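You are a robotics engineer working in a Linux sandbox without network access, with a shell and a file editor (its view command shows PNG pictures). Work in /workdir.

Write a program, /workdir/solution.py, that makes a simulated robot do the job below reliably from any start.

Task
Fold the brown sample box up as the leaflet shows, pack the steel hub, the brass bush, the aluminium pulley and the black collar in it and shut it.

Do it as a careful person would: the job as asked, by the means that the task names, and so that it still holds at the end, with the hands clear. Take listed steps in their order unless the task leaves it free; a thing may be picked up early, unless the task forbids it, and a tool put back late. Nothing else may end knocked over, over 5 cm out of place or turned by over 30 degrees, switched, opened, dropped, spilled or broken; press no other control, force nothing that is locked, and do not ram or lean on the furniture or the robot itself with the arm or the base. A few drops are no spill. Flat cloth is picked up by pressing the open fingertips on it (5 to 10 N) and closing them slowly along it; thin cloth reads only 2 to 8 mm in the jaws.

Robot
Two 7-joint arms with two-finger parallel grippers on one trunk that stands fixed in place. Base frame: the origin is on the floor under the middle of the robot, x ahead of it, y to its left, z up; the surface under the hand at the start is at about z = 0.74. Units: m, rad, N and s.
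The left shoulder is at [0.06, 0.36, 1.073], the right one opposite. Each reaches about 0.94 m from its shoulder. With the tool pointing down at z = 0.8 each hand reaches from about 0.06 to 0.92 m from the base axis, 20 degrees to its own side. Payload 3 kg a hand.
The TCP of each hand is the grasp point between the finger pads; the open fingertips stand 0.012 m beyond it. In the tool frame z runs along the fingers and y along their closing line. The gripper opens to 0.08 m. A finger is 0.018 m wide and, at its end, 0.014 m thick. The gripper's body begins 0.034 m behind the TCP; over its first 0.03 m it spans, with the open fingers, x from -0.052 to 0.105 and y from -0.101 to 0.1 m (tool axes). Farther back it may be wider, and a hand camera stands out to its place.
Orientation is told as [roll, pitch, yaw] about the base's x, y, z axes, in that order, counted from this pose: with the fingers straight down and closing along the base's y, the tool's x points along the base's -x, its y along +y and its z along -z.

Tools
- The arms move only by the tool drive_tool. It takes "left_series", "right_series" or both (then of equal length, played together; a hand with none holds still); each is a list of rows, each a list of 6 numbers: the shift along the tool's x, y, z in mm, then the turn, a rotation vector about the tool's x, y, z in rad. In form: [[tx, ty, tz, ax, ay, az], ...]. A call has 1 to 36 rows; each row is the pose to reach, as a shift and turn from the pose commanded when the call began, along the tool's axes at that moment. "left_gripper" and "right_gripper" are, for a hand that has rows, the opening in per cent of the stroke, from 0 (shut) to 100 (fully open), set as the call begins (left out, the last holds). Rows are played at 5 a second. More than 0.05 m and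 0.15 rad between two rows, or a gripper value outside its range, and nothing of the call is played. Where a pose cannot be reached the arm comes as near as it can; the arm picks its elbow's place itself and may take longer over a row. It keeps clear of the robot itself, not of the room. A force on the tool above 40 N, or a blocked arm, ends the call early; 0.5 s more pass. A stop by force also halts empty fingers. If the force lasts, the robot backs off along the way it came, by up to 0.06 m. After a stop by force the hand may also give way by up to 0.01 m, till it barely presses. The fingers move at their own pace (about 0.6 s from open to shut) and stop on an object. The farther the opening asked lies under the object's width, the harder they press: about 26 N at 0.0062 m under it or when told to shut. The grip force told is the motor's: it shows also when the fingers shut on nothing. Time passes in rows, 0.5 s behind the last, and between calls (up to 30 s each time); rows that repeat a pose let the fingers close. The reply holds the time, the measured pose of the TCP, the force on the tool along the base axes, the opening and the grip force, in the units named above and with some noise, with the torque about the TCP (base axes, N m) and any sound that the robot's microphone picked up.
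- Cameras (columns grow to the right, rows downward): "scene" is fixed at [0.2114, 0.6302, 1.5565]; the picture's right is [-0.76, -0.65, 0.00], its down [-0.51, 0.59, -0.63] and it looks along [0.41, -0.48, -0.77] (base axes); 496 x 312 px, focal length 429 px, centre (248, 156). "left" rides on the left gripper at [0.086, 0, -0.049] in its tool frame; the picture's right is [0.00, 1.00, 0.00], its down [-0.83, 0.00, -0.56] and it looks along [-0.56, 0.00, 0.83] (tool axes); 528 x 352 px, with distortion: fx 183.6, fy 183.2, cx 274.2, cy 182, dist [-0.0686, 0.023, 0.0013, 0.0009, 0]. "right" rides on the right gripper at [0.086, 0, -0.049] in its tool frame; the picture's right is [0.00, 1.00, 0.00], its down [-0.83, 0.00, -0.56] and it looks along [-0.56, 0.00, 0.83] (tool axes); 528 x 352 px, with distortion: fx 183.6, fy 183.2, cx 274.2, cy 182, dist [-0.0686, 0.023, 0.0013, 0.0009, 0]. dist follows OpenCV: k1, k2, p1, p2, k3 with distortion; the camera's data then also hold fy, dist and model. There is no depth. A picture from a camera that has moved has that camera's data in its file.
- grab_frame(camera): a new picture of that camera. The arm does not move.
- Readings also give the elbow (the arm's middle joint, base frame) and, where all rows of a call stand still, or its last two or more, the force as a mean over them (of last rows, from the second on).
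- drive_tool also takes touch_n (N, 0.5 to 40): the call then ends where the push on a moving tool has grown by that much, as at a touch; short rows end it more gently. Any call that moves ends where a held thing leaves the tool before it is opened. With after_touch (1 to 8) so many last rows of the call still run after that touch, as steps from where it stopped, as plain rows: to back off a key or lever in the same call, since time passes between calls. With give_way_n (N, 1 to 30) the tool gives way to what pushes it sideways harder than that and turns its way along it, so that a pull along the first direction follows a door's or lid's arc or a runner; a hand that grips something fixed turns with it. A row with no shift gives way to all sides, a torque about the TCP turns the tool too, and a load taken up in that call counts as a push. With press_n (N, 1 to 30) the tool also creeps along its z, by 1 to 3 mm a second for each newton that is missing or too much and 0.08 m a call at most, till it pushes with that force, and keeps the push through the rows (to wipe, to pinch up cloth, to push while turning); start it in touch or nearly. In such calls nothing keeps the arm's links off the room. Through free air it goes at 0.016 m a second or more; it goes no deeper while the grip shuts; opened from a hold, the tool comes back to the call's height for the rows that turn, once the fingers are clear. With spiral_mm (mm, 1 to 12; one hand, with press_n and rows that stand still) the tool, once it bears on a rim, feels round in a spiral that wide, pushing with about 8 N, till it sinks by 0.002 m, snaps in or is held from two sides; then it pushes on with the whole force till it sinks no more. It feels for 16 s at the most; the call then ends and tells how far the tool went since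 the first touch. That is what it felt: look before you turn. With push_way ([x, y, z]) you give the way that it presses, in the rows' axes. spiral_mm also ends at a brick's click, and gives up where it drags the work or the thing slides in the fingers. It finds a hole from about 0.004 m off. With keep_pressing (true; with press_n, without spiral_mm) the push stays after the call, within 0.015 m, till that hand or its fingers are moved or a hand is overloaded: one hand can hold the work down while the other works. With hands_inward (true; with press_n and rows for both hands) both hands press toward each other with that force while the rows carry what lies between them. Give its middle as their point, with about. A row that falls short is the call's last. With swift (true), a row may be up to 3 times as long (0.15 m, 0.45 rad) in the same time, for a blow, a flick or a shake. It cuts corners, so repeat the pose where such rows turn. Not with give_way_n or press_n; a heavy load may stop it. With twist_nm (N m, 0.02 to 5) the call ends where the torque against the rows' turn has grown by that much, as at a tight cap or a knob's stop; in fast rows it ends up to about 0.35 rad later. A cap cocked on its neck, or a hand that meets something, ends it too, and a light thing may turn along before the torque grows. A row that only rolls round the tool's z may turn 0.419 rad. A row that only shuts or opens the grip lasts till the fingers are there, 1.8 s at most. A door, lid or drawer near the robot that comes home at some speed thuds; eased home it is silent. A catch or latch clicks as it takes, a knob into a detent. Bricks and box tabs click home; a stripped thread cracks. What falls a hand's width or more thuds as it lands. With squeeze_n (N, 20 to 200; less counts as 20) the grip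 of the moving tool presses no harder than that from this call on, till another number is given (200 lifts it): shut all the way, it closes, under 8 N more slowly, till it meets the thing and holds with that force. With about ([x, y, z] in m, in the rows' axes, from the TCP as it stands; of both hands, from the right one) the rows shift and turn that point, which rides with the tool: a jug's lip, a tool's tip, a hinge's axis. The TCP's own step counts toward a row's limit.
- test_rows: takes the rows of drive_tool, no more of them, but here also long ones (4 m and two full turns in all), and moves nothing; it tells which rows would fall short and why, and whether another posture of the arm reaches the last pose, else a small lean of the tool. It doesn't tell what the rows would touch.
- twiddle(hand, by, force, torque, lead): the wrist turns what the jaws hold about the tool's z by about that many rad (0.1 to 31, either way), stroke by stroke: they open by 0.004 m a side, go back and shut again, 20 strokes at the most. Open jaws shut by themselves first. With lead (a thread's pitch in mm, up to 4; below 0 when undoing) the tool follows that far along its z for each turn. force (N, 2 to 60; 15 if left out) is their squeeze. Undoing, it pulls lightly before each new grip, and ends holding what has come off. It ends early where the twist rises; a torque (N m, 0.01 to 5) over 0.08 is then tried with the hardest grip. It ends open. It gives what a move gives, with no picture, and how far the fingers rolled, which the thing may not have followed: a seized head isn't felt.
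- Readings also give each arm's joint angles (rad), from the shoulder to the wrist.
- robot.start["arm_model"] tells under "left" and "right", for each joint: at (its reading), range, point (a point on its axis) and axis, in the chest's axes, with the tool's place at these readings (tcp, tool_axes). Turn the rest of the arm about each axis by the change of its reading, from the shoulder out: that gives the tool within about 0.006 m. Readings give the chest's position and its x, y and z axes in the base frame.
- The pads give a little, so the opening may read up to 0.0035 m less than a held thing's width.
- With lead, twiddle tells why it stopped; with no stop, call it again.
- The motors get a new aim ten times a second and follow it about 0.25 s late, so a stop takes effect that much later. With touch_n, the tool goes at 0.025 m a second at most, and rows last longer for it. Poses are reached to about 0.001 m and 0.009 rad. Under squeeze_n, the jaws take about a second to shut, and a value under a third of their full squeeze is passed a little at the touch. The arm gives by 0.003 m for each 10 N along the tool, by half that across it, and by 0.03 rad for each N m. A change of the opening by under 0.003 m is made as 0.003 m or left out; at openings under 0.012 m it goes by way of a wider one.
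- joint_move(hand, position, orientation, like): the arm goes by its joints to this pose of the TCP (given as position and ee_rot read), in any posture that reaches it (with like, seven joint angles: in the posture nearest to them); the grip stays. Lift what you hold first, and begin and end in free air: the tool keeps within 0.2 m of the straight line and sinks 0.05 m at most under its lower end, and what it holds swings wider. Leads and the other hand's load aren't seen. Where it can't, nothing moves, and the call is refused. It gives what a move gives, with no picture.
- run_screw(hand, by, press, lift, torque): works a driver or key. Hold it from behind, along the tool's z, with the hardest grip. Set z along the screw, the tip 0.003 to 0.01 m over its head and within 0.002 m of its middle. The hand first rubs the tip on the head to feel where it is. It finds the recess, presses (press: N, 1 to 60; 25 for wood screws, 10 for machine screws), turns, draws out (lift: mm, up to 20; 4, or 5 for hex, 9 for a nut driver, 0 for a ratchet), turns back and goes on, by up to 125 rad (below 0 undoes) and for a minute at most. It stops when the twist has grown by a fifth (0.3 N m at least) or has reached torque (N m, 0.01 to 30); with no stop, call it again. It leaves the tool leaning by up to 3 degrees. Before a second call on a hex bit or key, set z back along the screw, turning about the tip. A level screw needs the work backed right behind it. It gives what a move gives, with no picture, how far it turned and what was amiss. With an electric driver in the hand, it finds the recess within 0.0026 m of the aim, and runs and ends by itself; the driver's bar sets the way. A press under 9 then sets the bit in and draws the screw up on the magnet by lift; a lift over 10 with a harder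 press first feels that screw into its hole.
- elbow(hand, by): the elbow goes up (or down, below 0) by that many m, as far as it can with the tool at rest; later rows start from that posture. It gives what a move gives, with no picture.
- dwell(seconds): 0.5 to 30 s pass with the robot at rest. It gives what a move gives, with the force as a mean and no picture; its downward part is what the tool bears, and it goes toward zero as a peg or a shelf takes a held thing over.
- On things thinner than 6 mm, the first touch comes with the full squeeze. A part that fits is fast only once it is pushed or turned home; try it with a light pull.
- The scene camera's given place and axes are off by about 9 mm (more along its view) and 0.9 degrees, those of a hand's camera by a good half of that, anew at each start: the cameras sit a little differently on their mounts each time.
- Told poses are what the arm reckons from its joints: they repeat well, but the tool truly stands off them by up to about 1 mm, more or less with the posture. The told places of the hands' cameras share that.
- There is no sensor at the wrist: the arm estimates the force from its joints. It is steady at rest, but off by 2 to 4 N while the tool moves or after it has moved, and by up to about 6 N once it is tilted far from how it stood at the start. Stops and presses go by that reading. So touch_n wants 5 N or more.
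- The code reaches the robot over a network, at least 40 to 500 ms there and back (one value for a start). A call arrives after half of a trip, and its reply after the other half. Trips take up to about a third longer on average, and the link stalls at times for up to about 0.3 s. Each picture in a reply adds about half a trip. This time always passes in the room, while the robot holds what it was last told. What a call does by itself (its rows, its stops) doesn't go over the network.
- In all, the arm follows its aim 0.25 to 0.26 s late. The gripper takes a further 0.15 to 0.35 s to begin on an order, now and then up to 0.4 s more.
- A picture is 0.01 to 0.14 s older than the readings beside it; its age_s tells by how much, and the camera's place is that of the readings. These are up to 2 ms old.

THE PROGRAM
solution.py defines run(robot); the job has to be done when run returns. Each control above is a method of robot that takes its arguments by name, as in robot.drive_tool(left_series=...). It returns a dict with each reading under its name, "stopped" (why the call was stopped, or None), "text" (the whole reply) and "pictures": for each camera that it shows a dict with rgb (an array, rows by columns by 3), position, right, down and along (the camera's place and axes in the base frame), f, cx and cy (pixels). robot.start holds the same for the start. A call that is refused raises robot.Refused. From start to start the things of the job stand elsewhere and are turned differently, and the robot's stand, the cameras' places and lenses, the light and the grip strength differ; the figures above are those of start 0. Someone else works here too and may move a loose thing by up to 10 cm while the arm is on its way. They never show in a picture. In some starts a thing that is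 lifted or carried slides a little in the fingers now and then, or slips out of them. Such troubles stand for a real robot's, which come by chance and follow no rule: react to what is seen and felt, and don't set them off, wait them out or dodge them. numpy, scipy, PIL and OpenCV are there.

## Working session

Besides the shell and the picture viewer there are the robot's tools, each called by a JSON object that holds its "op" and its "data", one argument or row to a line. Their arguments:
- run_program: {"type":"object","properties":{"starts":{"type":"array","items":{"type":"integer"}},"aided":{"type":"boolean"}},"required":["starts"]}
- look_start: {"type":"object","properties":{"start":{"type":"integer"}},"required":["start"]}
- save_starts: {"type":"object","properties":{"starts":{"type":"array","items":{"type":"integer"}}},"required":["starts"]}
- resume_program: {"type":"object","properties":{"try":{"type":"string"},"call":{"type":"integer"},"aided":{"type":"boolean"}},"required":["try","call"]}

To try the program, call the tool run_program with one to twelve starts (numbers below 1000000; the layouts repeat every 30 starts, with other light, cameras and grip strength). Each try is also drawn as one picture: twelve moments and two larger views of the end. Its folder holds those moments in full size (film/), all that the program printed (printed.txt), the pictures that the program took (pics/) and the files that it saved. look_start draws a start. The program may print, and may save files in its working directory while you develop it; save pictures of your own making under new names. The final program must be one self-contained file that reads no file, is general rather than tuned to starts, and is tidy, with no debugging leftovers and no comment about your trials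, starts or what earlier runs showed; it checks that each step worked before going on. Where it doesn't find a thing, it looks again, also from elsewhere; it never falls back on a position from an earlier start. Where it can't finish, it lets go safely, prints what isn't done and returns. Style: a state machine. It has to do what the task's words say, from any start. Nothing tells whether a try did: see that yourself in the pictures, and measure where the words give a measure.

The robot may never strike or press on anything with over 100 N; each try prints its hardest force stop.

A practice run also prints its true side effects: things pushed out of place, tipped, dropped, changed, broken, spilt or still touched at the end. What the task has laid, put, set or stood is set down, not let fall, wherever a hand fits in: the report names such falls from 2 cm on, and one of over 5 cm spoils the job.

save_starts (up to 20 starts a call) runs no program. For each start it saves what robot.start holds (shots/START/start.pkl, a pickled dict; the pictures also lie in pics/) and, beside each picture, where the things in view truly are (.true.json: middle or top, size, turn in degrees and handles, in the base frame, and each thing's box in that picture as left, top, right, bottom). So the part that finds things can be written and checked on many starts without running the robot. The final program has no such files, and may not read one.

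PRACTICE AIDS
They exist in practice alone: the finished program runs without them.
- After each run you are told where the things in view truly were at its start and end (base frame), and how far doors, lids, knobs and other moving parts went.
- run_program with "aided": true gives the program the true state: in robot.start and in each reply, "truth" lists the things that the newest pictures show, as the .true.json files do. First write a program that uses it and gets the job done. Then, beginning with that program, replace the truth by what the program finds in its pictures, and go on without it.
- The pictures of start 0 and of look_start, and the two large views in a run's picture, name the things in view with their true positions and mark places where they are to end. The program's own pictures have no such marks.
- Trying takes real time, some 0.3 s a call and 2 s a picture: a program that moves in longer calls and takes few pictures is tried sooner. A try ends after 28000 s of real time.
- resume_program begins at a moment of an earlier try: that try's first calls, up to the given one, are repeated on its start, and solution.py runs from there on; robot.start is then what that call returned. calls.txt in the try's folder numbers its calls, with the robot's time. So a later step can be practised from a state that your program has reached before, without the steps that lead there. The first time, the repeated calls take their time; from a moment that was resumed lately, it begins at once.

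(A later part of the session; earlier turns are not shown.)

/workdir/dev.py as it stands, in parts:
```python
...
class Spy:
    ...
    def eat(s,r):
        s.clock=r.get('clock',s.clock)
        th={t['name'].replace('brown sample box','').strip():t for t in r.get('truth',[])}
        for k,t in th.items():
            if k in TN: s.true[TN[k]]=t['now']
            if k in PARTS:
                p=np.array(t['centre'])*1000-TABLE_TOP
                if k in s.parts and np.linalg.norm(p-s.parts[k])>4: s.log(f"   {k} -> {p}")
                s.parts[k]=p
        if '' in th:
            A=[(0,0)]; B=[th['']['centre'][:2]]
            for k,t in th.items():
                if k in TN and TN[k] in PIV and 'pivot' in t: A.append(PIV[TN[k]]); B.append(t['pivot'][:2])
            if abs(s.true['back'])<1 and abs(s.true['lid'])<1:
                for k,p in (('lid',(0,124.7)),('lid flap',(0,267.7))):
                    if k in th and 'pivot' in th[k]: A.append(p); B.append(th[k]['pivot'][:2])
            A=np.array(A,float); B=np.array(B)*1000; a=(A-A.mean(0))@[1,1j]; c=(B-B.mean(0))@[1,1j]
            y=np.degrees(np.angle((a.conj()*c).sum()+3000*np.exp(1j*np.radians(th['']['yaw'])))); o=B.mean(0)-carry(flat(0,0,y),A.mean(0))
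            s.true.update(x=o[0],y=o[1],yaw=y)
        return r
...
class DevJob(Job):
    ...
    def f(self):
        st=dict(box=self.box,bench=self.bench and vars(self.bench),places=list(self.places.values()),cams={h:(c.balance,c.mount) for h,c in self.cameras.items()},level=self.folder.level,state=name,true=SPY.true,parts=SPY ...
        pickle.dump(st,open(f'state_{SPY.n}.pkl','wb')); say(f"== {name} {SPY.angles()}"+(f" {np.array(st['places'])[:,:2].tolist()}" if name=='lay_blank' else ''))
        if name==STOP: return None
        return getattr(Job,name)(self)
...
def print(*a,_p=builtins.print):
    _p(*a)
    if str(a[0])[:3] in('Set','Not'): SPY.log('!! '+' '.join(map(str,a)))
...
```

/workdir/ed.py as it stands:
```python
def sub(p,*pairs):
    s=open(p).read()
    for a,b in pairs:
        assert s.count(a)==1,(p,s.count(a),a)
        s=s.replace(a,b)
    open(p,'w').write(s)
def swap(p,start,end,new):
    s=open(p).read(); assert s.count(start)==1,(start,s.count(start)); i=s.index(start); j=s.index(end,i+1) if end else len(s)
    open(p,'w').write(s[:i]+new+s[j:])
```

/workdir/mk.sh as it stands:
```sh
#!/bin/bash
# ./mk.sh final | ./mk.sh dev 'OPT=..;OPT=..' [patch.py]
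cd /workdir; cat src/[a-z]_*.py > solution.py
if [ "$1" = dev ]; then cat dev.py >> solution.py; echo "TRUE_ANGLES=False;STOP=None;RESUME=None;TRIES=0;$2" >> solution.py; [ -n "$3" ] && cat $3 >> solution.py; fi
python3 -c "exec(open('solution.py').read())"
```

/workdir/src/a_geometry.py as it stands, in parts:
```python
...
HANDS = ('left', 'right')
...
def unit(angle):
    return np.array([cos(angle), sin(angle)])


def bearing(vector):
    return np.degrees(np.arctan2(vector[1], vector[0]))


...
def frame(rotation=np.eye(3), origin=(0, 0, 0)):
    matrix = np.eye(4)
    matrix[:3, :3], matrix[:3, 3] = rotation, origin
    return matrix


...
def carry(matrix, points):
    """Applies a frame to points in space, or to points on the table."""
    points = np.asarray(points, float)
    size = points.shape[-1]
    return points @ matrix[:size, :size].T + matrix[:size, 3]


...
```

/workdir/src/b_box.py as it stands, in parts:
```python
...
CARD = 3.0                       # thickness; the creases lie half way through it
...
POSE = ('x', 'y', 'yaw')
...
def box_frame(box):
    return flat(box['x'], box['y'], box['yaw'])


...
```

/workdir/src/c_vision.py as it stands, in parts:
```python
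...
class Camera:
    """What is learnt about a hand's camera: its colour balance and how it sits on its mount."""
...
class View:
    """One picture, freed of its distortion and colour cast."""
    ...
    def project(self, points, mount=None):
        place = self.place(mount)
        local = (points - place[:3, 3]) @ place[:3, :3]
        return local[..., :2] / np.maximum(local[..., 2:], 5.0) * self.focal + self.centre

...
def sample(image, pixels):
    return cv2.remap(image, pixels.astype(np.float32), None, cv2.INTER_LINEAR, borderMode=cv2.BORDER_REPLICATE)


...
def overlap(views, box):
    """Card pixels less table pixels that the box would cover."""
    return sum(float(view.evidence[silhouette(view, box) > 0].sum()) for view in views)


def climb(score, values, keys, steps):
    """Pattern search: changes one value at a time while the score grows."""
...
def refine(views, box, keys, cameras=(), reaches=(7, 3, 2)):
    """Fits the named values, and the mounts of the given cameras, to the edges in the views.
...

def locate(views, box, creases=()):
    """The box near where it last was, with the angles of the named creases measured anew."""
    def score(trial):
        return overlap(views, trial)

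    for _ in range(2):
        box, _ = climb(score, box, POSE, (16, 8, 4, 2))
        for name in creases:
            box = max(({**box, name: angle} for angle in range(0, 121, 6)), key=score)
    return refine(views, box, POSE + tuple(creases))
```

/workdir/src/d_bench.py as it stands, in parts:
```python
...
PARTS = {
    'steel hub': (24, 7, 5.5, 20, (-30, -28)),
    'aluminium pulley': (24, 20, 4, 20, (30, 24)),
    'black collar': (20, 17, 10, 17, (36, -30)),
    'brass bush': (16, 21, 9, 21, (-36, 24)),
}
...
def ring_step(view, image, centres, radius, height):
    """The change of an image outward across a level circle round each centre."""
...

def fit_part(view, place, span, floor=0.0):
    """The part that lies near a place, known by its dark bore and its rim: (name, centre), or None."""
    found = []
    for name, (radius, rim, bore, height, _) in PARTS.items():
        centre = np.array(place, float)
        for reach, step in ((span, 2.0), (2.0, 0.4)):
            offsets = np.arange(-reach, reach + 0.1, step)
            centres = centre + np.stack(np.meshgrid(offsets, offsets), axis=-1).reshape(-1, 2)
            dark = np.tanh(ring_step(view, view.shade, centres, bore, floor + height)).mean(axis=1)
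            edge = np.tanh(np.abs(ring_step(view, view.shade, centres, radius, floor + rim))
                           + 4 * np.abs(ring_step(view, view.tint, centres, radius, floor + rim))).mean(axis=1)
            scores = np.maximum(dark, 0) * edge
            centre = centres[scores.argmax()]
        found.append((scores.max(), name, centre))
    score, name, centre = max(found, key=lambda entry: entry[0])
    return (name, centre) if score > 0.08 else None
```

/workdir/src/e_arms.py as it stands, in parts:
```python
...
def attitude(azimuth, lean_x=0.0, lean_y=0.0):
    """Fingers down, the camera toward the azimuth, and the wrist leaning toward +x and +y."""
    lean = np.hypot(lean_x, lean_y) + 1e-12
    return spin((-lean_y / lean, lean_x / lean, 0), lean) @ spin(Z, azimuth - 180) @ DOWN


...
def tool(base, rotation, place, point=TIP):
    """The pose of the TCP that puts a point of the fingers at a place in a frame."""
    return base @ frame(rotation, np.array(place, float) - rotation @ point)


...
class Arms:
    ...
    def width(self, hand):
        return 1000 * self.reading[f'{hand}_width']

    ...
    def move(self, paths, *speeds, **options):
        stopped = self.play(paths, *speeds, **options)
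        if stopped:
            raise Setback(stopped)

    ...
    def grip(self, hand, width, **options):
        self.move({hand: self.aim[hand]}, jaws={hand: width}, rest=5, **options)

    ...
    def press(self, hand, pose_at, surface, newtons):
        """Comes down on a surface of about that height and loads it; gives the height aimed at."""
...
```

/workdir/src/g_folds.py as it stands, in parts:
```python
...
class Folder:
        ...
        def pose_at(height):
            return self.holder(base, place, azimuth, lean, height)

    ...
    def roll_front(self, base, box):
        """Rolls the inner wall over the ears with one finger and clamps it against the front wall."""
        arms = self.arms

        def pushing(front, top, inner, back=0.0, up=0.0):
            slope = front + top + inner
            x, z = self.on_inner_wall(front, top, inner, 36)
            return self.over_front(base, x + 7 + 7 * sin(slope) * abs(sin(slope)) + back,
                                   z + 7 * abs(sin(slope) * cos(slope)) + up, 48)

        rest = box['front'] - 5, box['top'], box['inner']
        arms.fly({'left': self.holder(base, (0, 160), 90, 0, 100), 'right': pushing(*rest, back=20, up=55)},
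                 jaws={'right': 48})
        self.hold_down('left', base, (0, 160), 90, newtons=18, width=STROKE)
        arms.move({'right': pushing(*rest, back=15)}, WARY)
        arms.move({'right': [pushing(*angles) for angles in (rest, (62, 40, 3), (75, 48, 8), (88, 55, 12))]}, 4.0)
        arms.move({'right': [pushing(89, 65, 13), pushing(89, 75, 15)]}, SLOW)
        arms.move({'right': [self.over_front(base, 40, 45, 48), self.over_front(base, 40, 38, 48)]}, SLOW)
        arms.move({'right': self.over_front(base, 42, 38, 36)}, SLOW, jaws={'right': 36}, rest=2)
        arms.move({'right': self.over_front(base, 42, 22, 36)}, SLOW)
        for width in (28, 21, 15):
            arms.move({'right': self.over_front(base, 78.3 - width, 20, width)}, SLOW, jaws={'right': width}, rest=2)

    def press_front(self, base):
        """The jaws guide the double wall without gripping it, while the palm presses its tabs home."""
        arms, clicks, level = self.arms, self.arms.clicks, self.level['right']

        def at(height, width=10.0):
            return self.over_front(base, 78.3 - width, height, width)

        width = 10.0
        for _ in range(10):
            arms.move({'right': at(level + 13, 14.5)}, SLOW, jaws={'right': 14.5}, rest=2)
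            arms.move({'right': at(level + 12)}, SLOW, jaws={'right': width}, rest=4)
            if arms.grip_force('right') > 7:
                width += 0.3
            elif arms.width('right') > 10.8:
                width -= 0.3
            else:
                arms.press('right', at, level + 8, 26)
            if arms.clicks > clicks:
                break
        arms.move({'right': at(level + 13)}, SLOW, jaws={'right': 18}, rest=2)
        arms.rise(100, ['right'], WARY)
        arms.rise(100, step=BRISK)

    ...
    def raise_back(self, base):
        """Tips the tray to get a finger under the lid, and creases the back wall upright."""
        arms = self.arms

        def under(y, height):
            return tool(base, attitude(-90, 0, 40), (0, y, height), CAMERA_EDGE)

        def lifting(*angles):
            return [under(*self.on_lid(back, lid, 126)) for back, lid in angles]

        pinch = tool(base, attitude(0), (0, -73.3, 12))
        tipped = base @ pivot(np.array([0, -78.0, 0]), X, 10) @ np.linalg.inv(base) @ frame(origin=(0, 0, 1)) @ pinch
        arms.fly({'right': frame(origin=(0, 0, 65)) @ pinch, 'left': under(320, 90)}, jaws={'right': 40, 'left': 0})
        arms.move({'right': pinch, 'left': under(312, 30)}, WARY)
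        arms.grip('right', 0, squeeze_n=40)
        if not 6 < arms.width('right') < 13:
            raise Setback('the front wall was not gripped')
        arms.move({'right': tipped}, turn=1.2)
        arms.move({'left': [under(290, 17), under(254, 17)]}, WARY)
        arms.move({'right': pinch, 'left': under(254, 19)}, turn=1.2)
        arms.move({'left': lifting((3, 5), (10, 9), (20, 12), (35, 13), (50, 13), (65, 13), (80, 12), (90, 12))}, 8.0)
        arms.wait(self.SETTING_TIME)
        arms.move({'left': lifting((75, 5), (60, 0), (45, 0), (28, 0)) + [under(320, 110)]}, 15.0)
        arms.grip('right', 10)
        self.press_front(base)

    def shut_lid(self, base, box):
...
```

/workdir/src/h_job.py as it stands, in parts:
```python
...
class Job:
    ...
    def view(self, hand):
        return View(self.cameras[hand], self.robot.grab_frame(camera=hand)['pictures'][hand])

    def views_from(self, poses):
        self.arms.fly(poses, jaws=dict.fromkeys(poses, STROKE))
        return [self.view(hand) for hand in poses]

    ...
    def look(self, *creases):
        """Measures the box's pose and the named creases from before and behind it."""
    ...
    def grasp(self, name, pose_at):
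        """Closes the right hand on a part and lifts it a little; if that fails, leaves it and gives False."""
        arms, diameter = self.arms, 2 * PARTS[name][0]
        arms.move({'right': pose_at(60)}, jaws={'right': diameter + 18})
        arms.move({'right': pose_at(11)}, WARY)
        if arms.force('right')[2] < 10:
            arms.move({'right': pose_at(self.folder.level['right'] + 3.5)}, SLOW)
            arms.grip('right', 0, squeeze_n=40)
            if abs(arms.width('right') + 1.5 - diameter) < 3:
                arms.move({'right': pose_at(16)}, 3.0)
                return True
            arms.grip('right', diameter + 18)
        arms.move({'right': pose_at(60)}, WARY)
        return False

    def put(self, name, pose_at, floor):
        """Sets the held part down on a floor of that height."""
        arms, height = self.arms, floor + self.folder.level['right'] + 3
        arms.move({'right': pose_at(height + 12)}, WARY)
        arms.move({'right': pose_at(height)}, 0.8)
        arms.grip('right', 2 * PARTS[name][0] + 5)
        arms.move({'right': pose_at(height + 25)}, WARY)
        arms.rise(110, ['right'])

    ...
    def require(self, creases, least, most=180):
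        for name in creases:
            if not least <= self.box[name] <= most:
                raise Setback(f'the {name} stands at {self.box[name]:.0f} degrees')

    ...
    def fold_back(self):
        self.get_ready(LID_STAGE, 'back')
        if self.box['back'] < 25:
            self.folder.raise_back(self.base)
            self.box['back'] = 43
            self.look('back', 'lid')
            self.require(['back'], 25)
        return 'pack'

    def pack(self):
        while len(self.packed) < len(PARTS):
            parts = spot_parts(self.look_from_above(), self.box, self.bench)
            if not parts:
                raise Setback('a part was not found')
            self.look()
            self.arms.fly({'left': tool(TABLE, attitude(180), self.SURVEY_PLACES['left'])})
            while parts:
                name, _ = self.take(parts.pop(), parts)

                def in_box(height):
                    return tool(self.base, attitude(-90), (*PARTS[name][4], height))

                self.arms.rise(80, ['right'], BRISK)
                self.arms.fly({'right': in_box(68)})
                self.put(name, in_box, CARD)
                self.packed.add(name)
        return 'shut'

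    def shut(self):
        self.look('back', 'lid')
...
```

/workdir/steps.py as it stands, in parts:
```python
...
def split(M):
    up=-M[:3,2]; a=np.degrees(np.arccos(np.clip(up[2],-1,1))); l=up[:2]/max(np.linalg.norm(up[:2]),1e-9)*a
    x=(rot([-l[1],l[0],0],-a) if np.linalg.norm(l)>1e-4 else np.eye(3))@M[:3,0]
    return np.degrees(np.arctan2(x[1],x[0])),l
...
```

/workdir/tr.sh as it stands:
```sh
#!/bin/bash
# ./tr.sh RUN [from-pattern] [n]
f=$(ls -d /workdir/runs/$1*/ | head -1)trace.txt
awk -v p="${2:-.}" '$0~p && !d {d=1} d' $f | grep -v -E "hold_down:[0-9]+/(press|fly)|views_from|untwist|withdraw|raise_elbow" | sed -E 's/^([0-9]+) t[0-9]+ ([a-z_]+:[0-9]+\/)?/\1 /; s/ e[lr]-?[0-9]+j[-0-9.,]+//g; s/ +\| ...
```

```bash
cd /workdir; cat > /tmp/e.py <<'EOF'
from ed import *
sub('dev.py',("""        if '' in th:
""","""        if '' in th and 'lid' in th and 'back wall' not in th and 'pivot' in th['lid']:
            d=np.array(th['lid']['pivot'])*1000-np.array(th['']['centre'])*1000; s.true['back']=bearing((d[:2]@unit(th['']['yaw']+90)-78.3,d[2]))
        if '' in th:
"""))
sub('src/g_folds.py',("def press_front(self, base):","def press_front(self, base, latched=False):"),
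("""                arms.press('right', at, level + 8, 26)
            if arms.clicks > clicks:
                break
""","""                arms.press('right', at, level + 8, 26)
                if latched or arms.clicks > clicks:
                    break
"""),
("""        arms.grip('right', 10)
        self.press_front(base)
""","""        arms.grip('right', 14.5)
        self.press_front(base, latched=True)
"""))
sub('src/h_job.py',("self.look('back', 'lid')\n            self.require(['back'], 25)","self.look('back')\n            self.require(['back'], 25)"),
("""                    arms.move({'right': pose_at(16)}, 3.0)
""","") if 0 else ("""                arms.move({'right': pose_at(16)}, 3.0)
""","""                arms.carrying = True
                arms.move({'right': pose_at(16)}, 3.0)
"""),
("""        arms.grip('right', 2 * PARTS[name][0] + 5)
""","""        arms.carrying = False
        arms.grip('right', 2 * PARTS[name][0] + 5)
"""),
("""        arms = self.arms
        for hand in HANDS:
            if arms.width(hand) > 2:""","""        arms = self.arms
        arms.carrying = False
        for hand in HANDS:
            if arms.width(hand) > 2:"""),
("""                self.packed.add(name)
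        return 'shut'
""","""                self.packed.add(name)
        self.views_from({'right': tool(self.base, attitude(-90), (0, 20, 130))})
        return 'shut'
"""),
("""        self.look('back', 'lid')
        self.folder.shut_lid""","""        self.look('back')
        self.folder.shut_lid"""))
EOF
python3 /tmp/e.py; ./mk.sh dev 'TRUE_ANGLES=True;TRIES=2;RESUME=("097_start13",410)'
```

```text
(no output)
```

{"op": "resume_program", "data": {
  "try": "097_start13",
  "call": 410,
  "aided": true
}}

```text
start 13: the program ran to its end; ended at 1392 s after 142 calls; force stops 0; side effects: none; picture: runs/098_start13/film.png
truly, at the start (base frame, m): brown sample box middle [0.508, 0.151, 0.741], turned 0.0 degrees; steel hub middle [0.575, -0.122, 0.75], turned 137.0 degrees; brown sample box inside top [0.508, 0.153, 0.743], turned 0.0 degrees; brass bush middle [0.431, -0.043, 0.75], turned -177.0 degrees; aluminium pulley middle [0.55, -0.251, 0.75], turned -21.0 degrees; black collar middle [0.46, -0.185, 0.748], turned 71.0 degrees; brown sample box back wall middle [0.508, 0.252, 0.741], turned to -0.0 degrees (shut 90.0, open 0.0); brown sample box right back ear middle [0.618, 0.252, 0.741], turned to 0.0 degrees (shut 90.0, open 0.0); brown sample box right side middle [0.619, 0.152, 0.741], turned to 0.0 degrees (shut 90.0, open 0.0); brown sample box lid middle [0.508, 0.348, 0.741], turned to 0.0 degrees (shut 90.0, open 0.0); brown sample box right lid wing middle [0.608, 0.351, 0.741], turned to 0.0 degrees (shut 90.0, open 0.0); brown sample box left back ear middle [0.398, 0.251, 0.741], turned to 0.0 degrees (shut 90.0, open 0.0); brown sample box left side middle [0.398, 0.151, 0.741], turned to 0.0 degrees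 (shut 90.0, open 0.0); brown sample box left lid wing middle [0.407, 0.35, 0.741], turned to 0.0 degrees (shut 90.0, open 0.0); brown sample box front wall middle [0.509, 0.051, 0.741], turned to -0.0 degrees (shut 90.0, open 0.0); brown sample box right front ear middle [0.619, 0.049, 0.741], turned to -0.0 degrees (shut 90.0, open 0.0)
truly, at the end (base frame, m): brown sample box wall top middle [0.397, -0.176, 0.79], turned to 79.2 degrees (shut 90.0, open 0.0); brown sample box front wall middle [0.395, -0.178, 0.766], turned to 89.5 degrees (shut 90.0, open 0.0); brown sample box lid flap middle [0.402, -0.169, 0.769], turned to 86.7 degrees (shut 90.0, open 0.0); brown sample box inner wall middle [0.399, -0.172, 0.767], turned to 99.8 degrees (shut 90.0, open 0.0); brown sample box lid middle [0.443, -0.109, 0.789], turned to 92.9 degrees (shut 90.0, open 0.0); brown sample box left lid wing middle [0.374, -0.065, 0.771], turned to 89.4 degrees (shut 90.0, open 0.0); brown sample box right side middle [0.511, -0.164, 0.766], turned to 89.3 degrees (shut 90.0, open 0.0); brown sample box left side middle [0.367, -0.066, 0.766], turned to 89.3 degrees (shut 90.0, open 0.0); brown sample box back wall middle [0.483, -0.051, 0.766], turned to 87.4 degrees (shut 90.0, open 0.0); leaflet middle [0.846, 0.263, 0.873], turned -79.0 degrees
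truly, parts that move: brown sample box back wall turns from 90 (shut) to 0 (open) degrees: -0 at the start, -0.1 to 90.6 on the way, 87.4 at the end; brown sample box right back ear turns from 90 (shut) to 0 (open) degrees: 0 at the start, 0 to 90.1 on the way, 89.4 at the end; brown sample box right side turns from 90 (shut) to 0 (open) degrees: 0 at the start, 0 to 89.3 on the way, 89.3 at the end; brown sample box lid turns from 90 (shut) to 0 (open) degrees: 0 at the start, -0.3 to 92.9 on the way, 92.9 at the end; brown sample box right lid wing turns from 90 (shut) to 0 (open) degrees: 0 at the start, 0 to 156 on the way, 92.5 at the end; brown sample box left back ear turns from 90 (shut) to 0 (open) degrees: 0 at the start, 0 to 90.1 on the way, 89.4 at the end; brown sample box left side turns from 90 (shut) to 0 (open) degrees: 0 at the start, 0 to 89.3 on the way, 89.3 at the end; brown sample box left lid wing turns from 90 (shut) to 0 (open) degrees: 0 at the start, 0 to 150.5 on the way, 89.4 at the end
[410] == fold_back Ls89 Rs89 Lf90 Rf90 Lb84 Rb84 F90 Top80 In99 Lw90 Rw93 Fl58
[438] == pack Ls89 Rs89 Lf90 Rf90 Lb85 Rb85 F90 Top79 In100 B43 Lw90 Rw93 Fl58
[503] == shut Ls89 Rs89 Lf90 Rf90 Lb85 Rb85 F90 Top79 In100 B41 Lw90 Rw93 Fl58
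The box is folded, packed and shut.
[552] end Ls89 Rs89 Lf90 Rf90 Lb89 Rb89 F90 Top79 In100 B87 Lid93 Lw89 Rw92 Fl87 clicks0 [-30.4 -24.6  13. ] [-36.2  26.1  13. ] [26.5 26.7 13. ] [ 36.5 -28.3  11. ]
```

```bash
cd /workdir; ./tr.sh 098 "== pack" 190 150 | grep -v -E "feel_edge|slide|press:|drag|grasp:|put:|rise:"
```

```text
# [438] == pack Ls89 Rs89 Lf90 Rf90 Lb85 Rb85 F90 Top79 In100 B43 Lw90 Rw93 Fl58
# [441] look err(0.6,1.1,0.7) fit0.94 
# [441] spots 4 4 5 3
# [444] look err(0.2,1.0,-0.1) fit0.66 
445 fly:651 L(-236.1,288.8,450.4)F(2,-1,-1)w80 | B41 
# [447] part black collar [-0.8 -0.6]
451 grip:690 R(50.5,-144.2,4.4)F(-2,0,2)w39
   black collar -> [ 399. -259.   21.]
   black collar -> [ 399. -260.   72.]
   black collar -> [ 454. -156.   72.]
454 fly:651 R(36.6,-27.9,68.1)F(-1,-0,-0)w39
   black collar -> [ 455. -156.   23.]
   black collar -> [ 455. -157.   12.]
457 grip:690 R(37.0,-28.3,7.6)F(-2,2,2)w45
# [461] part brass bush [-0.8 -0.2]
465 grip:690 R(132.6,-116.1,5.4)F(-0,0,3)w32
   brass bush -> [ 484. -283.   21.]
   brass bush -> [ 484. -283.   74.]
   brass bush -> [425. -70.  73.]
468 fly:651 R(-36.1,26.0,67.6)F(-1,-0,0)w32
   brass bush -> [426. -71.  24.]
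   brass bush -> [426. -71.  13.]
471 grip:690 R(-35.5,26.0,7.3)F(0,2,2)w37
# [475] part steel hub [ 0.8 -0.8]
479 grip:690 R(174.7,52.0,4.7)F(-1,1,3)w47
   steel hub -> [ 612. -168.   22.]
   steel hub -> [ 612. -168.   73.]
   steel hub -> [ 402. -116.   73.]
482 fly:651 R(-29.7,-26.6,67.6)F(-0,2,-1)w47
   steel hub -> [ 402. -116.   25.]
   steel hub -> [ 402. -116.   13.]
485 grip:690 R(-29.4,-26.6,7.3)F(-2,1,2)w53
# [489] part aluminium pulley [-0.4 -0.2]
493 grip:690 R(169.0,-51.4,4.9)F(-2,2,1)w46
   aluminium pulley -> [ 550. -251.   22.]
   aluminium pulley -> [ 550. -250.   73.]
   aluminium pulley -> [ 480. -108.   73.]
496 fly:651 R(30.2,25.5,68.0)F(-1,1,-0)w46
   aluminium pulley -> [ 480. -108.   24.]
   aluminium pulley -> [ 480. -108.   13.]
499 grip:690 R(30.6,26.3,6.9)F(-1,1,1)w53
# [503] == shut Ls89 Rs89 Lf90 Rf90 Lb85 Rb85 F90 Top79 In100 B41 Lw90 Rw93 Fl58
# [506] look err(-0.2,0.1,0.3) fit0.69 B43-2
507 fly:651 L(-2.0,341.8,78.3)F(2,-0,-0)w60 R(1.2,-65.0,83.2)F(-2,0,1)w56 | B41 
512 fly:651 L(-2.5,256.0,68.2)F(2,1,-1)w60 | B45 
513 shut_lid:1169 L(-1.2,111.7,150.7)F(-1,2,-0)w60 | B86 Lid6 
514 shut_lid:1169 L(-0.8,47.3,125.4)F(2,2,1)w60 | B90 Lid31 
515 shut_lid:1170 R(1.2,-140.2,72.6)F(-1,3,0)w56 | Lb90 Rb90 
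516 shut_lid:1171 R(0.6,-137.1,107.6)F(-1,0,0)w0
517 shut_lid:1172 L(0.8,53.5,70.4)F(0,1,20)w59 | Lid50 
518 strain:717 L(-1.0,57.7,58.2)F(1,-1,2)w60 | Lid57 
519 strain:717 L(-0.8,57.1,57.8)F(2,0,1)w60
520 shut_lid:1175 R(-0.0,-83.5,120.7)F(-1,-0,0)w0 | Lid58 
521 shut_lid:1176 R(0.1,-76.3,108.3)F(-1,0,2)w0 | Fl64 
522 strain:717 L(-1.1,57.2,56.1)F(1,0,0)w60 R(0.4,-71.7,97.9)F(-1,-2,3)w0 | B88 Lid63 Fl80 
523 strain:717 L(-1.3,56.6,56.2)F(0,3,-0)w60 R(0.4,-72.0,97.9)F(-1,-2,3)w0
524 strain:717 L(-1.2,56.4,56.3)F(-1,2,-2)w60 R(-0.5,-68.5,88.9)F(-2,-2,4)w0 | Lid66 Fl93 
525 strain:717 L(-1.2,56.4,56.3)F(-1,2,-2)w60 R(-0.5,-68.5,88.9)F(-2,-2,4)w0
526 strain:717 L(-0.9,55.4,56.0)F(1,3,2)w60 R(-0.8,-68.2,79.0)F(-1,-2,2)w0 | Lid68 Fl100 
527 strain:717 L(-0.9,55.5,55.4)F(3,3,3)w60 R(0.0,-67.5,78.3)F(-2,-2,2)w0 | Fl102 
528 strain:717 L(-0.9,54.6,52.6)F(3,2,1)w60 R(-0.2,-70.1,65.8)F(-2,-0,2)w0 | B87 Lid75 Fl100 
529 strain:717 L(-1.1,54.2,52.5)F(1,5,1)w60 R(-0.6,-69.6,66.8)F(-2,-1,1)w0 | Fl102 
530 strain:717 L(-0.6,52.7,50.8)F(2,4,0)w60 R(-0.1,-71.2,53.6)F(-3,-1,2)w0 | Lid79 
531 strain:717 L(-0.3,52.7,50.8)F(2,2,1)w60 R(-0.5,-70.4,53.8)F(-2,-1,1)w0 | Fl103 
532 shut_lid:1179 R(1.0,-100.5,59.5)F(-0,2,1)w0 | Fl94 
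533 shut_lid:1180 R(1.3,-155.3,86.7)F(-0,2,0)w0
534 strain:717 L(-0.9,53.2,47.6)F(2,2,2)w60 | Lid86 Fl91 
535 strain:717 L(-0.9,53.2,47.5)F(2,2,2)w60
536 strain:717 L(0.5,52.4,46.3)F(1,3,4)w60 | Lid90 
537 strain:717 L(-0.1,52.1,45.9)F(3,2,3)w60
538 wait:577 | Lid90 
539 shut_lid:1184 L(-0.1,64.1,75.7)F(2,-1,-2)w60 | Fl89 
# [543] look err(-0.3,0.1,0.5) fit0.79 Lid90+1
544 fly:651 R(0.1,-38.7,109.8)F(-1,0,1)w80
545 level_lid:1193 R(0.7,-38.9,69.8)F(-1,1,3)w80
546 level_lid:1194 R(1.2,-39.3,51.0)F(1,1,4)w80 | Lid93 Fl87 
547 wait:577
548 level_lid:1196 R(1.0,-39.2,64.9)F(-1,1,0)w80
# [552] look err(-0.5,0.4,0.4) fit0.71 Lid93+24
# [552] end Ls89 Rs89 Lf90 Rf90 Lb89 Rb89 F90 Top79 In100 B87 Lid93 Lw89 Rw92 Fl87 clicks0 [-30.4 -24.6  13. ] [-36.2  26.1  13. ] [26.5 26.7 13. ] [ 
```

View /workdir/runs/098_start13/film.png

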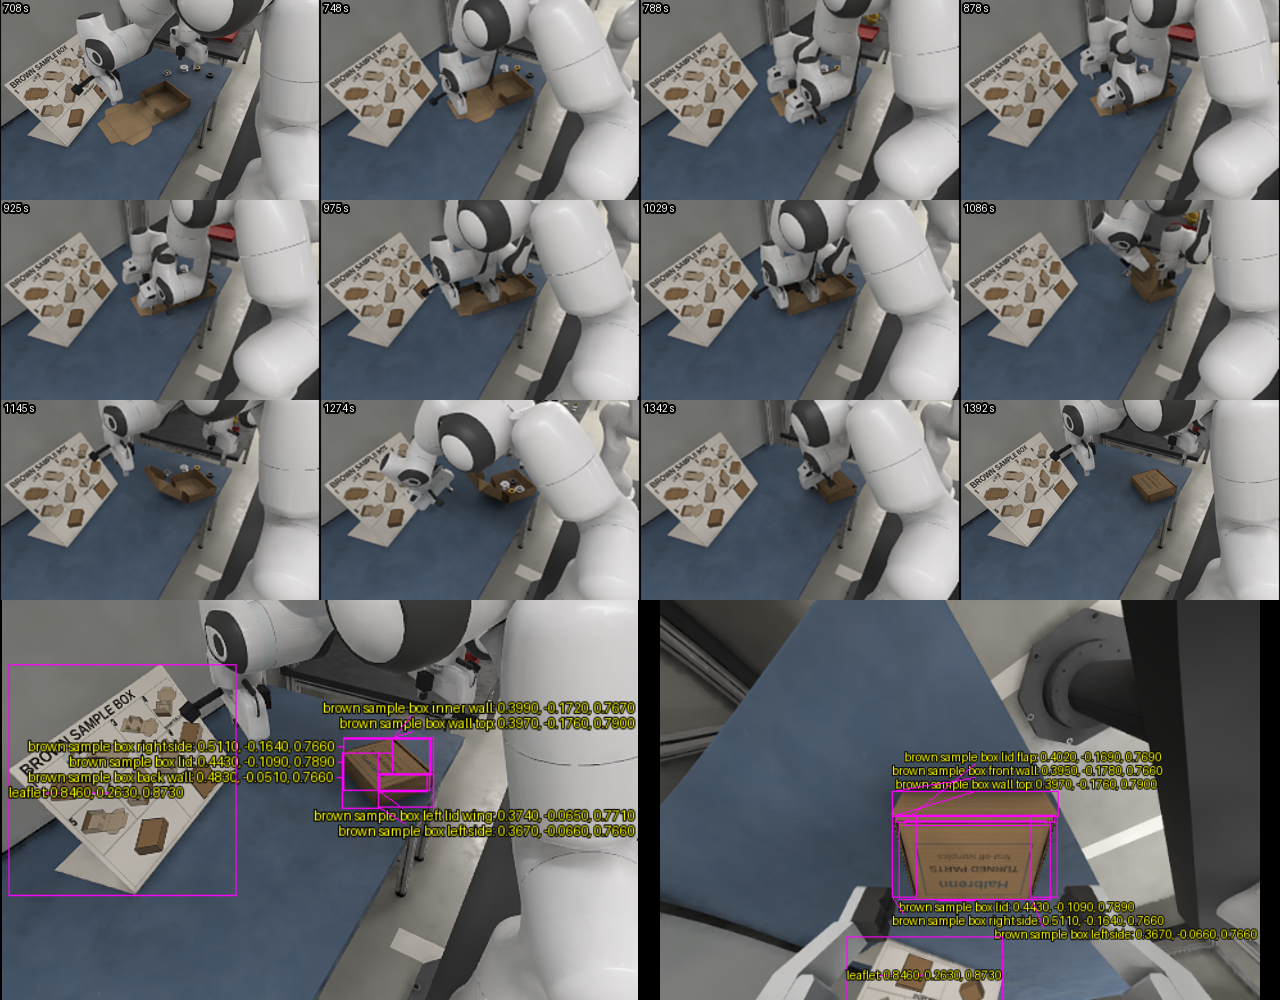

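```bash
cd /workdir
cp -r src /tmp/src_098; ls runs/098_start13/pics | tail -20; grep -E "^4(1[1-9]|2[0-9]|3[0-8]) |# .43" runs/098_start13/trace.txt | sed -E 's/ t[0-9]+ [a-z_]+:[0-9]+\// /' | cut -c1-130 | tail -14
```

```text
526_right.json
526_right.png
541_right.json
541_right.png
555_right.json
555_right.png
569_right.json
569_right.png
571_left.json
571_left.png
572_right.json
572_right.png
610_left.json
610_left.png
611_right.json
611_right.png
619_left.json
619_left.png
620_right.json
620_right.png
425 press_front:1094 R(1.1,-71.5,13.9)F(-2,0,0)w14 |  
426 press_front:1095 R(1.2,-72.8,12.8)F(-2,1,0)w9 | In103 
427 press_front:1094 R(1.1,-71.1,14.2)F(-2,-0,-1)w14 | Top76 
428 press_front:1095 R(1.0,-72.8,13.0)F(-2,1,0)w10 |  
429 press:701 R(1.1,-72.7,14.0)F(-2,1,-0)w10 |  
430 press:703 R(1.2,-72.9,8.0)F(-2,1,2)w11 |  
431 press:709 R(1.1,-72.3,7.9)F(-3,-3,15)w11 |  
432 press:709 R(1.2,-72.0,7.7)F(-6,-4,24)w12 | F90 
433 press:709 R(1.2,-71.9,7.5)F(-6,-4,26)w12 | Top79 In100 
434 press_front:1104 R(1.1,-72.8,14.0)F(-1,1,-0)w18 | F90 
435 rise:697 R(0.6,-73.0,88.0)F(-2,0,-1)w18 | B43 Lid-0 
436 fly:651 L(0.4,340.3,219.9)F(0,-1,-2)w80 R(0.9,-119.8,170.0)F(-1,3,-1)w80 |  
# [438] look err(0.1,0.2,0.0) fit0.66 B43-1
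# [438] == pack Ls89 Rs89 Lf90 Rf90 Lb85 Rb85 F90 Top79 In100 B43 Lw90 Rw93 Fl58
```

```bash
cd /workdir; python3 -c "
import cv2,numpy as np
a=[cv2.imread(f'runs/098_start13/pics/{n}.png') for n in ('569_right','571_left','619_left','620_right')]
cv2.imwrite('/tmp/v.png',np.vstack([np.hstack(a[:2]),np.hstack(a[2:])]))"; cat eye.py | head -40; ls -la runs/0[89]*/rec.pkl | awk '{print $5,$9}'
```

```text
import glob
exec(''.join(open(f).read() for f in sorted(glob.glob('/workdir/src/[a-f]_*.py'))))
38526988 runs/080_start1/rec.pkl
35734764 runs/081_start1/rec.pkl
20099348 runs/081_start4/rec.pkl
44110590 runs/081_start6/rec.pkl
30150647 runs/087_start1/rec.pkl
24007977 runs/087_start13/rec.pkl
31826056 runs/087_start17/rec.pkl
25683412 runs/087_start4/rec.pkl
26800271 runs/088_start1/rec.pkl
11166780 runs/088_start10/rec.pkl
24008049 runs/088_start13/rec.pkl
40760616 runs/088_start4/rec.pkl
40202073 runs/088_start5/rec.pkl
26800221 runs/089_start1/rec.pkl
30708830 runs/089_start10/rec.pkl
24007998 runs/089_start13/rec.pkl
23449796 runs/089_start16/rec.pkl
27917454 runs/089_start4/rec.pkl
12285704 runs/090_start13/rec.pkl
2234302 runs/091_start13/rec.pkl
1117547 runs/092_start13/rec.pkl
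2234354 runs/093_start13/rec.pkl
1117547 runs/094_start13/rec.pkl
10051972 runs/095_start13/rec.pkl
5584770 runs/096_start13/rec.pkl
11168811 runs/097_start13/rec.pkl
10052791 runs/098_start13/rec.pkl
```

View /tmp/v.png

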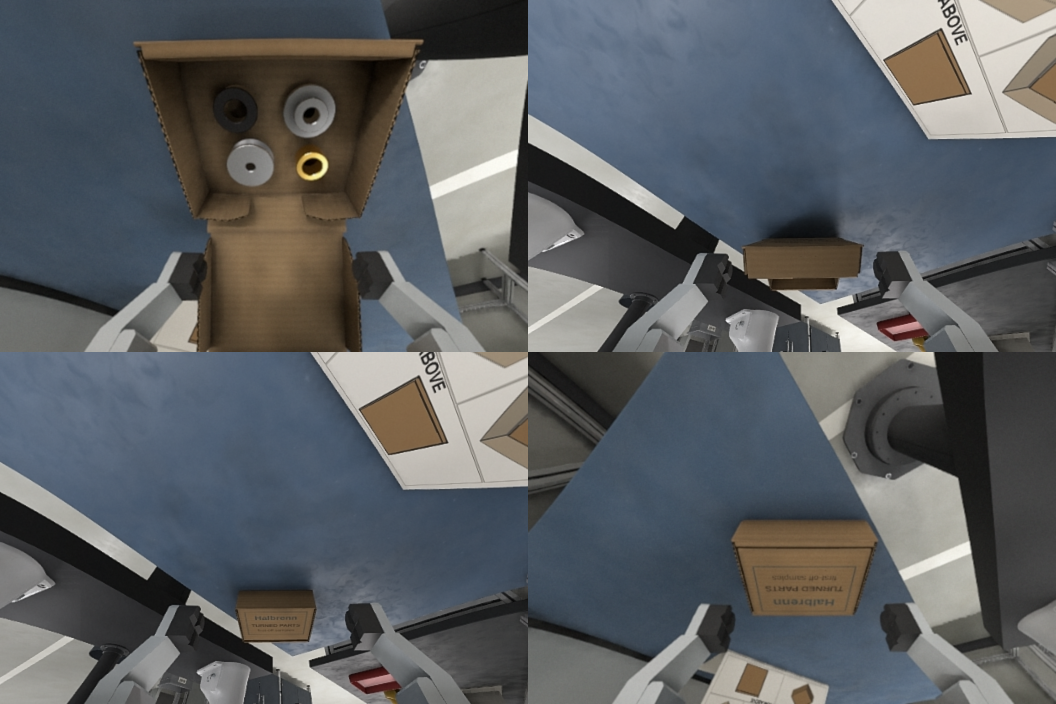

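```bash
cd /workdir; cat > /tmp/e.py <<'EOF'
from ed import *
swap('src/c_vision.py',"def locate(","\0END" if 0 else "    return refine(views, box, POSE + tuple(creases))",'''def locate(views, expected, creases=()):
    """The box near where it is expected, with the angles of the named creases measured anew."""
    def score(trial):
        return overlap(views, trial) - sum(abs(trial[name] - expected[name]) for name in creases)

    box = expected
    for _ in range(2):
        box, _ = climb(score, box, POSE, (16, 8, 4, 2))
        for name in creases:
            box = max(({**box, name: angle} for angle in (box[name], *range(0, 115, 6))), key=score)
''')
EOF
python3 /tmp/e.py; tail -16 src/c_vision.py; cat > v/ang.py <<'EOF'
import sys,pickle,glob; sys.path.insert(0,'/workdir')
from eye import *
from multiprocessing import Pool
SN=dict(zip(['left side','right side','left front ear','right front ear','left back ear','right back ear','front','top','inner','back','lid','left wing','right wing','flap'],'Ls Rs Lf Rf Lb Rb F Top In B Lid Lw Rw Fl'.split()))
def views(r):
    cams={h:Camera() for h in HANDS}
    for h,(b,m) in r['cams'].items(): cams[h].balance=b; cams[h].mount=m
    return [View(cams[h],p) for h,p in r['pics']]
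def exp(k,t):
    if 'ear' in k: return 85
    if 'side' in k: return 22 if t<40 else 86
    if 'wing' in k: return 92
    return dict(front=30 if t<70 else 90,top=27,inner=0,back=42,lid=90,flap=58)[k]
def one(f):
    out=[]
    for r in pickle.load(open(f,'rb')):
        if r['kind']!='locate' or not r['creases']: continue
        T=r['true']; ks=[k for k in r['creases'] if k!='inner']
        pr={**T,**{k:r['prior'][k] for k in POSE},**{k:exp(k,T[k]) for k in ks}}
        o,fit=locate(views(r),pr,ks); e=np.linalg.inv(box_frame(T))@box_frame(o)
        out.append(' '.join(f"{SN[k]}{T[k]:.0f}{o[k]-T[k]:+.0f}" for k in ks)+(f" P{np.hypot(*e[:2,3]):.0f}" if np.hypot(*e[:2,3])>2.5 else ''))
    return f.split('/')[-2]+': '+' | '.join(out)
if __name__=='__main__':
    for l in Pool(2).map(one,[f for p in sys.argv[1:] for f in sorted(glob.glob(f'/workdir/runs/{p}*/rec.pkl'))]): print(l)
EOF
time python3 v/ang.py 088 089 090 091 093 095 097 098
```

```text
    return box


def locate(views, expected, creases=()):
    """The box near where it is expected, with the angles of the named creases measured anew."""
    def score(trial):
        return overlap(views, trial) - sum(abs(trial[name] - expected[name]) for name in creases)

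    box = expected
    for _ in range(2):
        box, _ = climb(score, box, POSE, (16, 8, 4, 2))
        for name in creases:
            box = max(({**box, name: angle} for angle in (box[name], *range(0, 115, 6))), key=score)
    return refine(views, box, POSE + tuple(creases))


088_start1: Ls0-1 Rs0-1 | Ls21-0 Rs0-1 | Ls21-1 Rs24-2 | Ls79+1 Rs92+2 | Lf0+0 Rf-28+43 | Lf0+1 Rf-23+2
088_start10: 
088_start13: Ls0-1 Rs0-1 | Ls21-1 Rs0-1 | Ls21-1 Rs25-2 | Ls79+2 Rs92+2 | Lf-0-0 Rf-27+112 | Lf-0+0 Rf-19+2
088_start4: Ls0-0 Rs0-0 | Ls21-2 Rs0-0 | Ls21-2 Rs24-1 | Ls87+2 Rs87+1 | Lf-9+0 Rf-9+0 | Lf85+13 Rf83+14 | Lb-9+4 Rb-10+1 | Lb84+7 Rb84+1 | F-0+1 Top0-4 | F32-1 Top24-1 | F31-1 Top24+0 | F31-1 Top24+1 | F52-15 Top38+6 P10 | F51-2 Top38+5
088_start5: Ls0-1 Rs0-1 | Ls23-2 Rs0-1 | Ls23-2 Rs24-2 | Ls86+2 Rs86+2 | Lf-8+2 Rf-6+1 | Lf84+8 Rf83+8 | Lb-9+3 Rb-6+1 | Lf84+6 Rf83+9 | Lb-7+3 Rb89+2 | Lb85+6 Rb89+2 | F0+2 Top1-5 | F32-3 Top24+4 | F31-0 Top24+0 | F31-0 Top24-0 | F51-9 Top31+3 P7 | F51-1 Top31+4
089_start1: Ls0-1 Rs0-1 | Ls22-1 Rs0-1 | Ls22-1 Rs25-2 | Ls88+2 Rs54+3 | Ls88+2 Rs54+3 | Ls94+1 Rs57+2
089_start10: Ls0-1 Rs0-1 | Ls21-2 Rs0-1 | Ls21-2 Rs25-2 | Ls88+2 Rs62+1 | Ls88+2 Rs62+1 | Ls97+1 Rs58+1
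089_start13: Ls0-1 Rs0-1 | Ls21-1 Rs0-1 | Ls21-1 Rs25-3 | Ls88+2 Rs54+2 | Ls88+2 Rs54+3 | Ls94+2 Rs55+2
089_start16: Ls0-1 Rs0-1 | Ls0-1 Rs0-1 | Ls21-1 Rs0-1 | Ls21-1 Rs24-2 | Ls88+3 Rs53+1
089_start4: Ls0-1 Rs0-1 | Ls22-3 Rs0-1 | Ls22-2 Rs25-2 | Ls88+2 Rs54+1 | Ls88+2 Rs54+1 | Ls97+2 Rs54+1
090_start13: Ls0-1 Rs0-1 | Ls21-1 Rs0-1 | Ls21-1 Rs25-3 | Ls88+2 Rs86+2 | Lf-11+1 Rf-6+1 | Lf85+10 Rf84+10 | Lb-12+3 Rb-7+1 | Lb85+0 Rb84+6 | F0+1 Top0-5 | F30+0 Top29-1 | F30-0 Top29-1
091_start13: F30-0 Top29-0 | F52-1
093_start13: F0+1 Top0-5 | F30-0 Top26-1
095_start13: F30-0 Top26-1 | F90+7 | Lw0+0 Rw0+0 | Lw0-0 Rw0-0 | Lw19-0 Rw0+0 | Lw17-0 Rw25+2 | Lw42+0 Rw104+2
097_start13: Lw0+1 Rw0+0 | Lw0+0 Rw0-0 | Lw90+2 | Rw93+2 | Fl0+1 | Fl58-0 | B-0-0 | B-0+16 Lid-1+35 P10
098_start13: B-1+1 | B43-1 | B43-2 | Lid90+15 | Lid93+22
real	0m19.966s
user	0m34.833s
sys	0m1.120s
```

```bash
cd /workdir; cat > /tmp/e.py <<'EOF'
from ed import *
s=open('src/d_bench.py').read()
s=s[:s.index("def fit_part(")]+'''def likeness(view, name, centres, floor):
    """How well a dark bore and a rim round each of these centres show the named part."""
    radius, rim, bore, height, _ = PARTS[name]
    dark = np.tanh(ring_step(view, view.shade, centres, bore, floor + height)).mean(axis=1)
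    edge = np.tanh(np.abs(ring_step(view, view.shade, centres, radius, floor + rim))
                   + 4 * np.abs(ring_step(view, view.tint, centres, radius, floor + rim))).mean(axis=1)
    return np.maximum(dark, 0) * edge


def lattice(reach, step):
    offsets = np.arange(-reach, reach + 0.1, step)
    return np.stack(np.meshgrid(offsets, offsets), axis=-1).reshape(-1, 2)


def fit_part(view, centres, floor=0.0, names=tuple(PARTS)):
    """The part that best fits near one of these centres: (name, centre), or None."""
    found = []
    for name in names:
        near = centres[likeness(view, name, centres, floor).argmax()] + lattice(2, 0.4)
        scores = likeness(view, name, near, floor)
        found.append((scores.max(), name, near[scores.argmax()]))
    score, name, centre = max(found, key=lambda entry: entry[0])
    return (name, centre) if score > 0.08 else None


def parts_inside(view, base):
    """The parts on the floor of the box, with their places in its frame."""
    centres, found = lattice(68, 2.0), {}
    centres = centres[np.abs(centres[:, 1]) < 58]
    while len(found) < len(PARTS):
        part = fit_part(view, carry(base, centres), CARD, [name for name in PARTS if name not in found])
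        if part is None:
            break
        found[part[0]] = carry(np.linalg.inv(base), part[1])
        centres = centres[np.linalg.norm(centres - found[part[0]], axis=1) > PARTS[part[0]][0] + 12]
    return found
'''
open('src/d_bench.py','w').write(s)
EOF
python3 /tmp/e.py; cat > v/inbox.py <<'EOF'
import sys,pickle,json; sys.path.insert(0,'/workdir')
from eye import *
R=pickle.load(open('/workdir/runs/098_start13/rec.pkl','rb')); r=[x for x in R if x['kind']=='locate' and x['n']==506][0]
c=Camera(); c.balance,c.mount=r['cams']['right']
p=json.load(open('/workdir/runs/098_start13/pics/569_right.json')); p['rgb']=cv2.imread('/workdir/runs/098_start13/pics/569_right.png')[...,::-1]
p=p.get('camera',p) if 'position' not in p else p
v=View(c,p); base=box_frame(r['true']); C=lattice(68,2.); C=C[np.abs(C[:,1])<58]
P={k:carry(np.linalg.inv(base),q[:2]) for k,q in r['parts'].items()}
d=np.array([np.linalg.norm(C-q,axis=1) for q in P.values()])
for n in PARTS:
    s=likeness(v,n,carry(base,C),CARD); print(n,[round(s[x<5].max(),2) for x in d],list(P),'free',round(s[d.min(0)>30].max(),3))
print(parts_inside(v,base),P)
for k,q in list(P.items())+[('floor',np.zeros(2)),('corner',np.array([-70,-55.]))]:
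    pts=carry(base,q+14*unit(np.arange(0,360,30)).T); px=v.project(np.c_[pts,np.full(12,18)])[None]; print(k,sample(v.tint,px).mean().round(2),sample(v.shade,px).mean().round(2))
EOF
python3 v/inbox.py
```

```text
steel hub [np.float32(0.81), np.float32(0.3), np.float32(0.41), np.float32(0.18)] ['steel hub', 'brass bush', 'aluminium pulley', 'black collar'] free 0.052
aluminium pulley [np.float32(0.76), np.float32(0.17), np.float32(0.62), np.float32(0.21)] ['steel hub', 'brass bush', 'aluminium pulley', 'black collar'] free 0.05
black collar [np.float32(0.2), np.float32(0.46), np.float32(0.05), np.float32(0.36)] ['steel hub', 'brass bush', 'aluminium pulley', 'black collar'] free 0.051
brass bush [np.float32(0.21), np.float32(0.83), np.float32(0.03), np.float32(0.22)] ['steel hub', 'brass bush', 'aluminium pulley', 'black collar'] free 0.068
{'brass bush': array([-36.32908478,  25.77261661]), 'aluminium pulley': array([-28.43078618, -26.78385156]), 'steel hub': array([25.67091522, 25.77261661]), 'black collar': array([ 35.11444704, -28.12568199])} {'steel hub': array([-29.85743652, -25.19429353]), 'brass bush': array([-35.69298044,  25.47074794]), 'aluminium pulley': array([26.98408789, 26.23566955]), 'black collar': array([ 37.05309457, -28.79718522])}
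steel hub 0.02 4.54
brass bush 0.38 4.74
aluminium pulley 0.01 4.83
black collar 0.03 3.42
floor 0.2 4.26
corner 0.33 3.31
```

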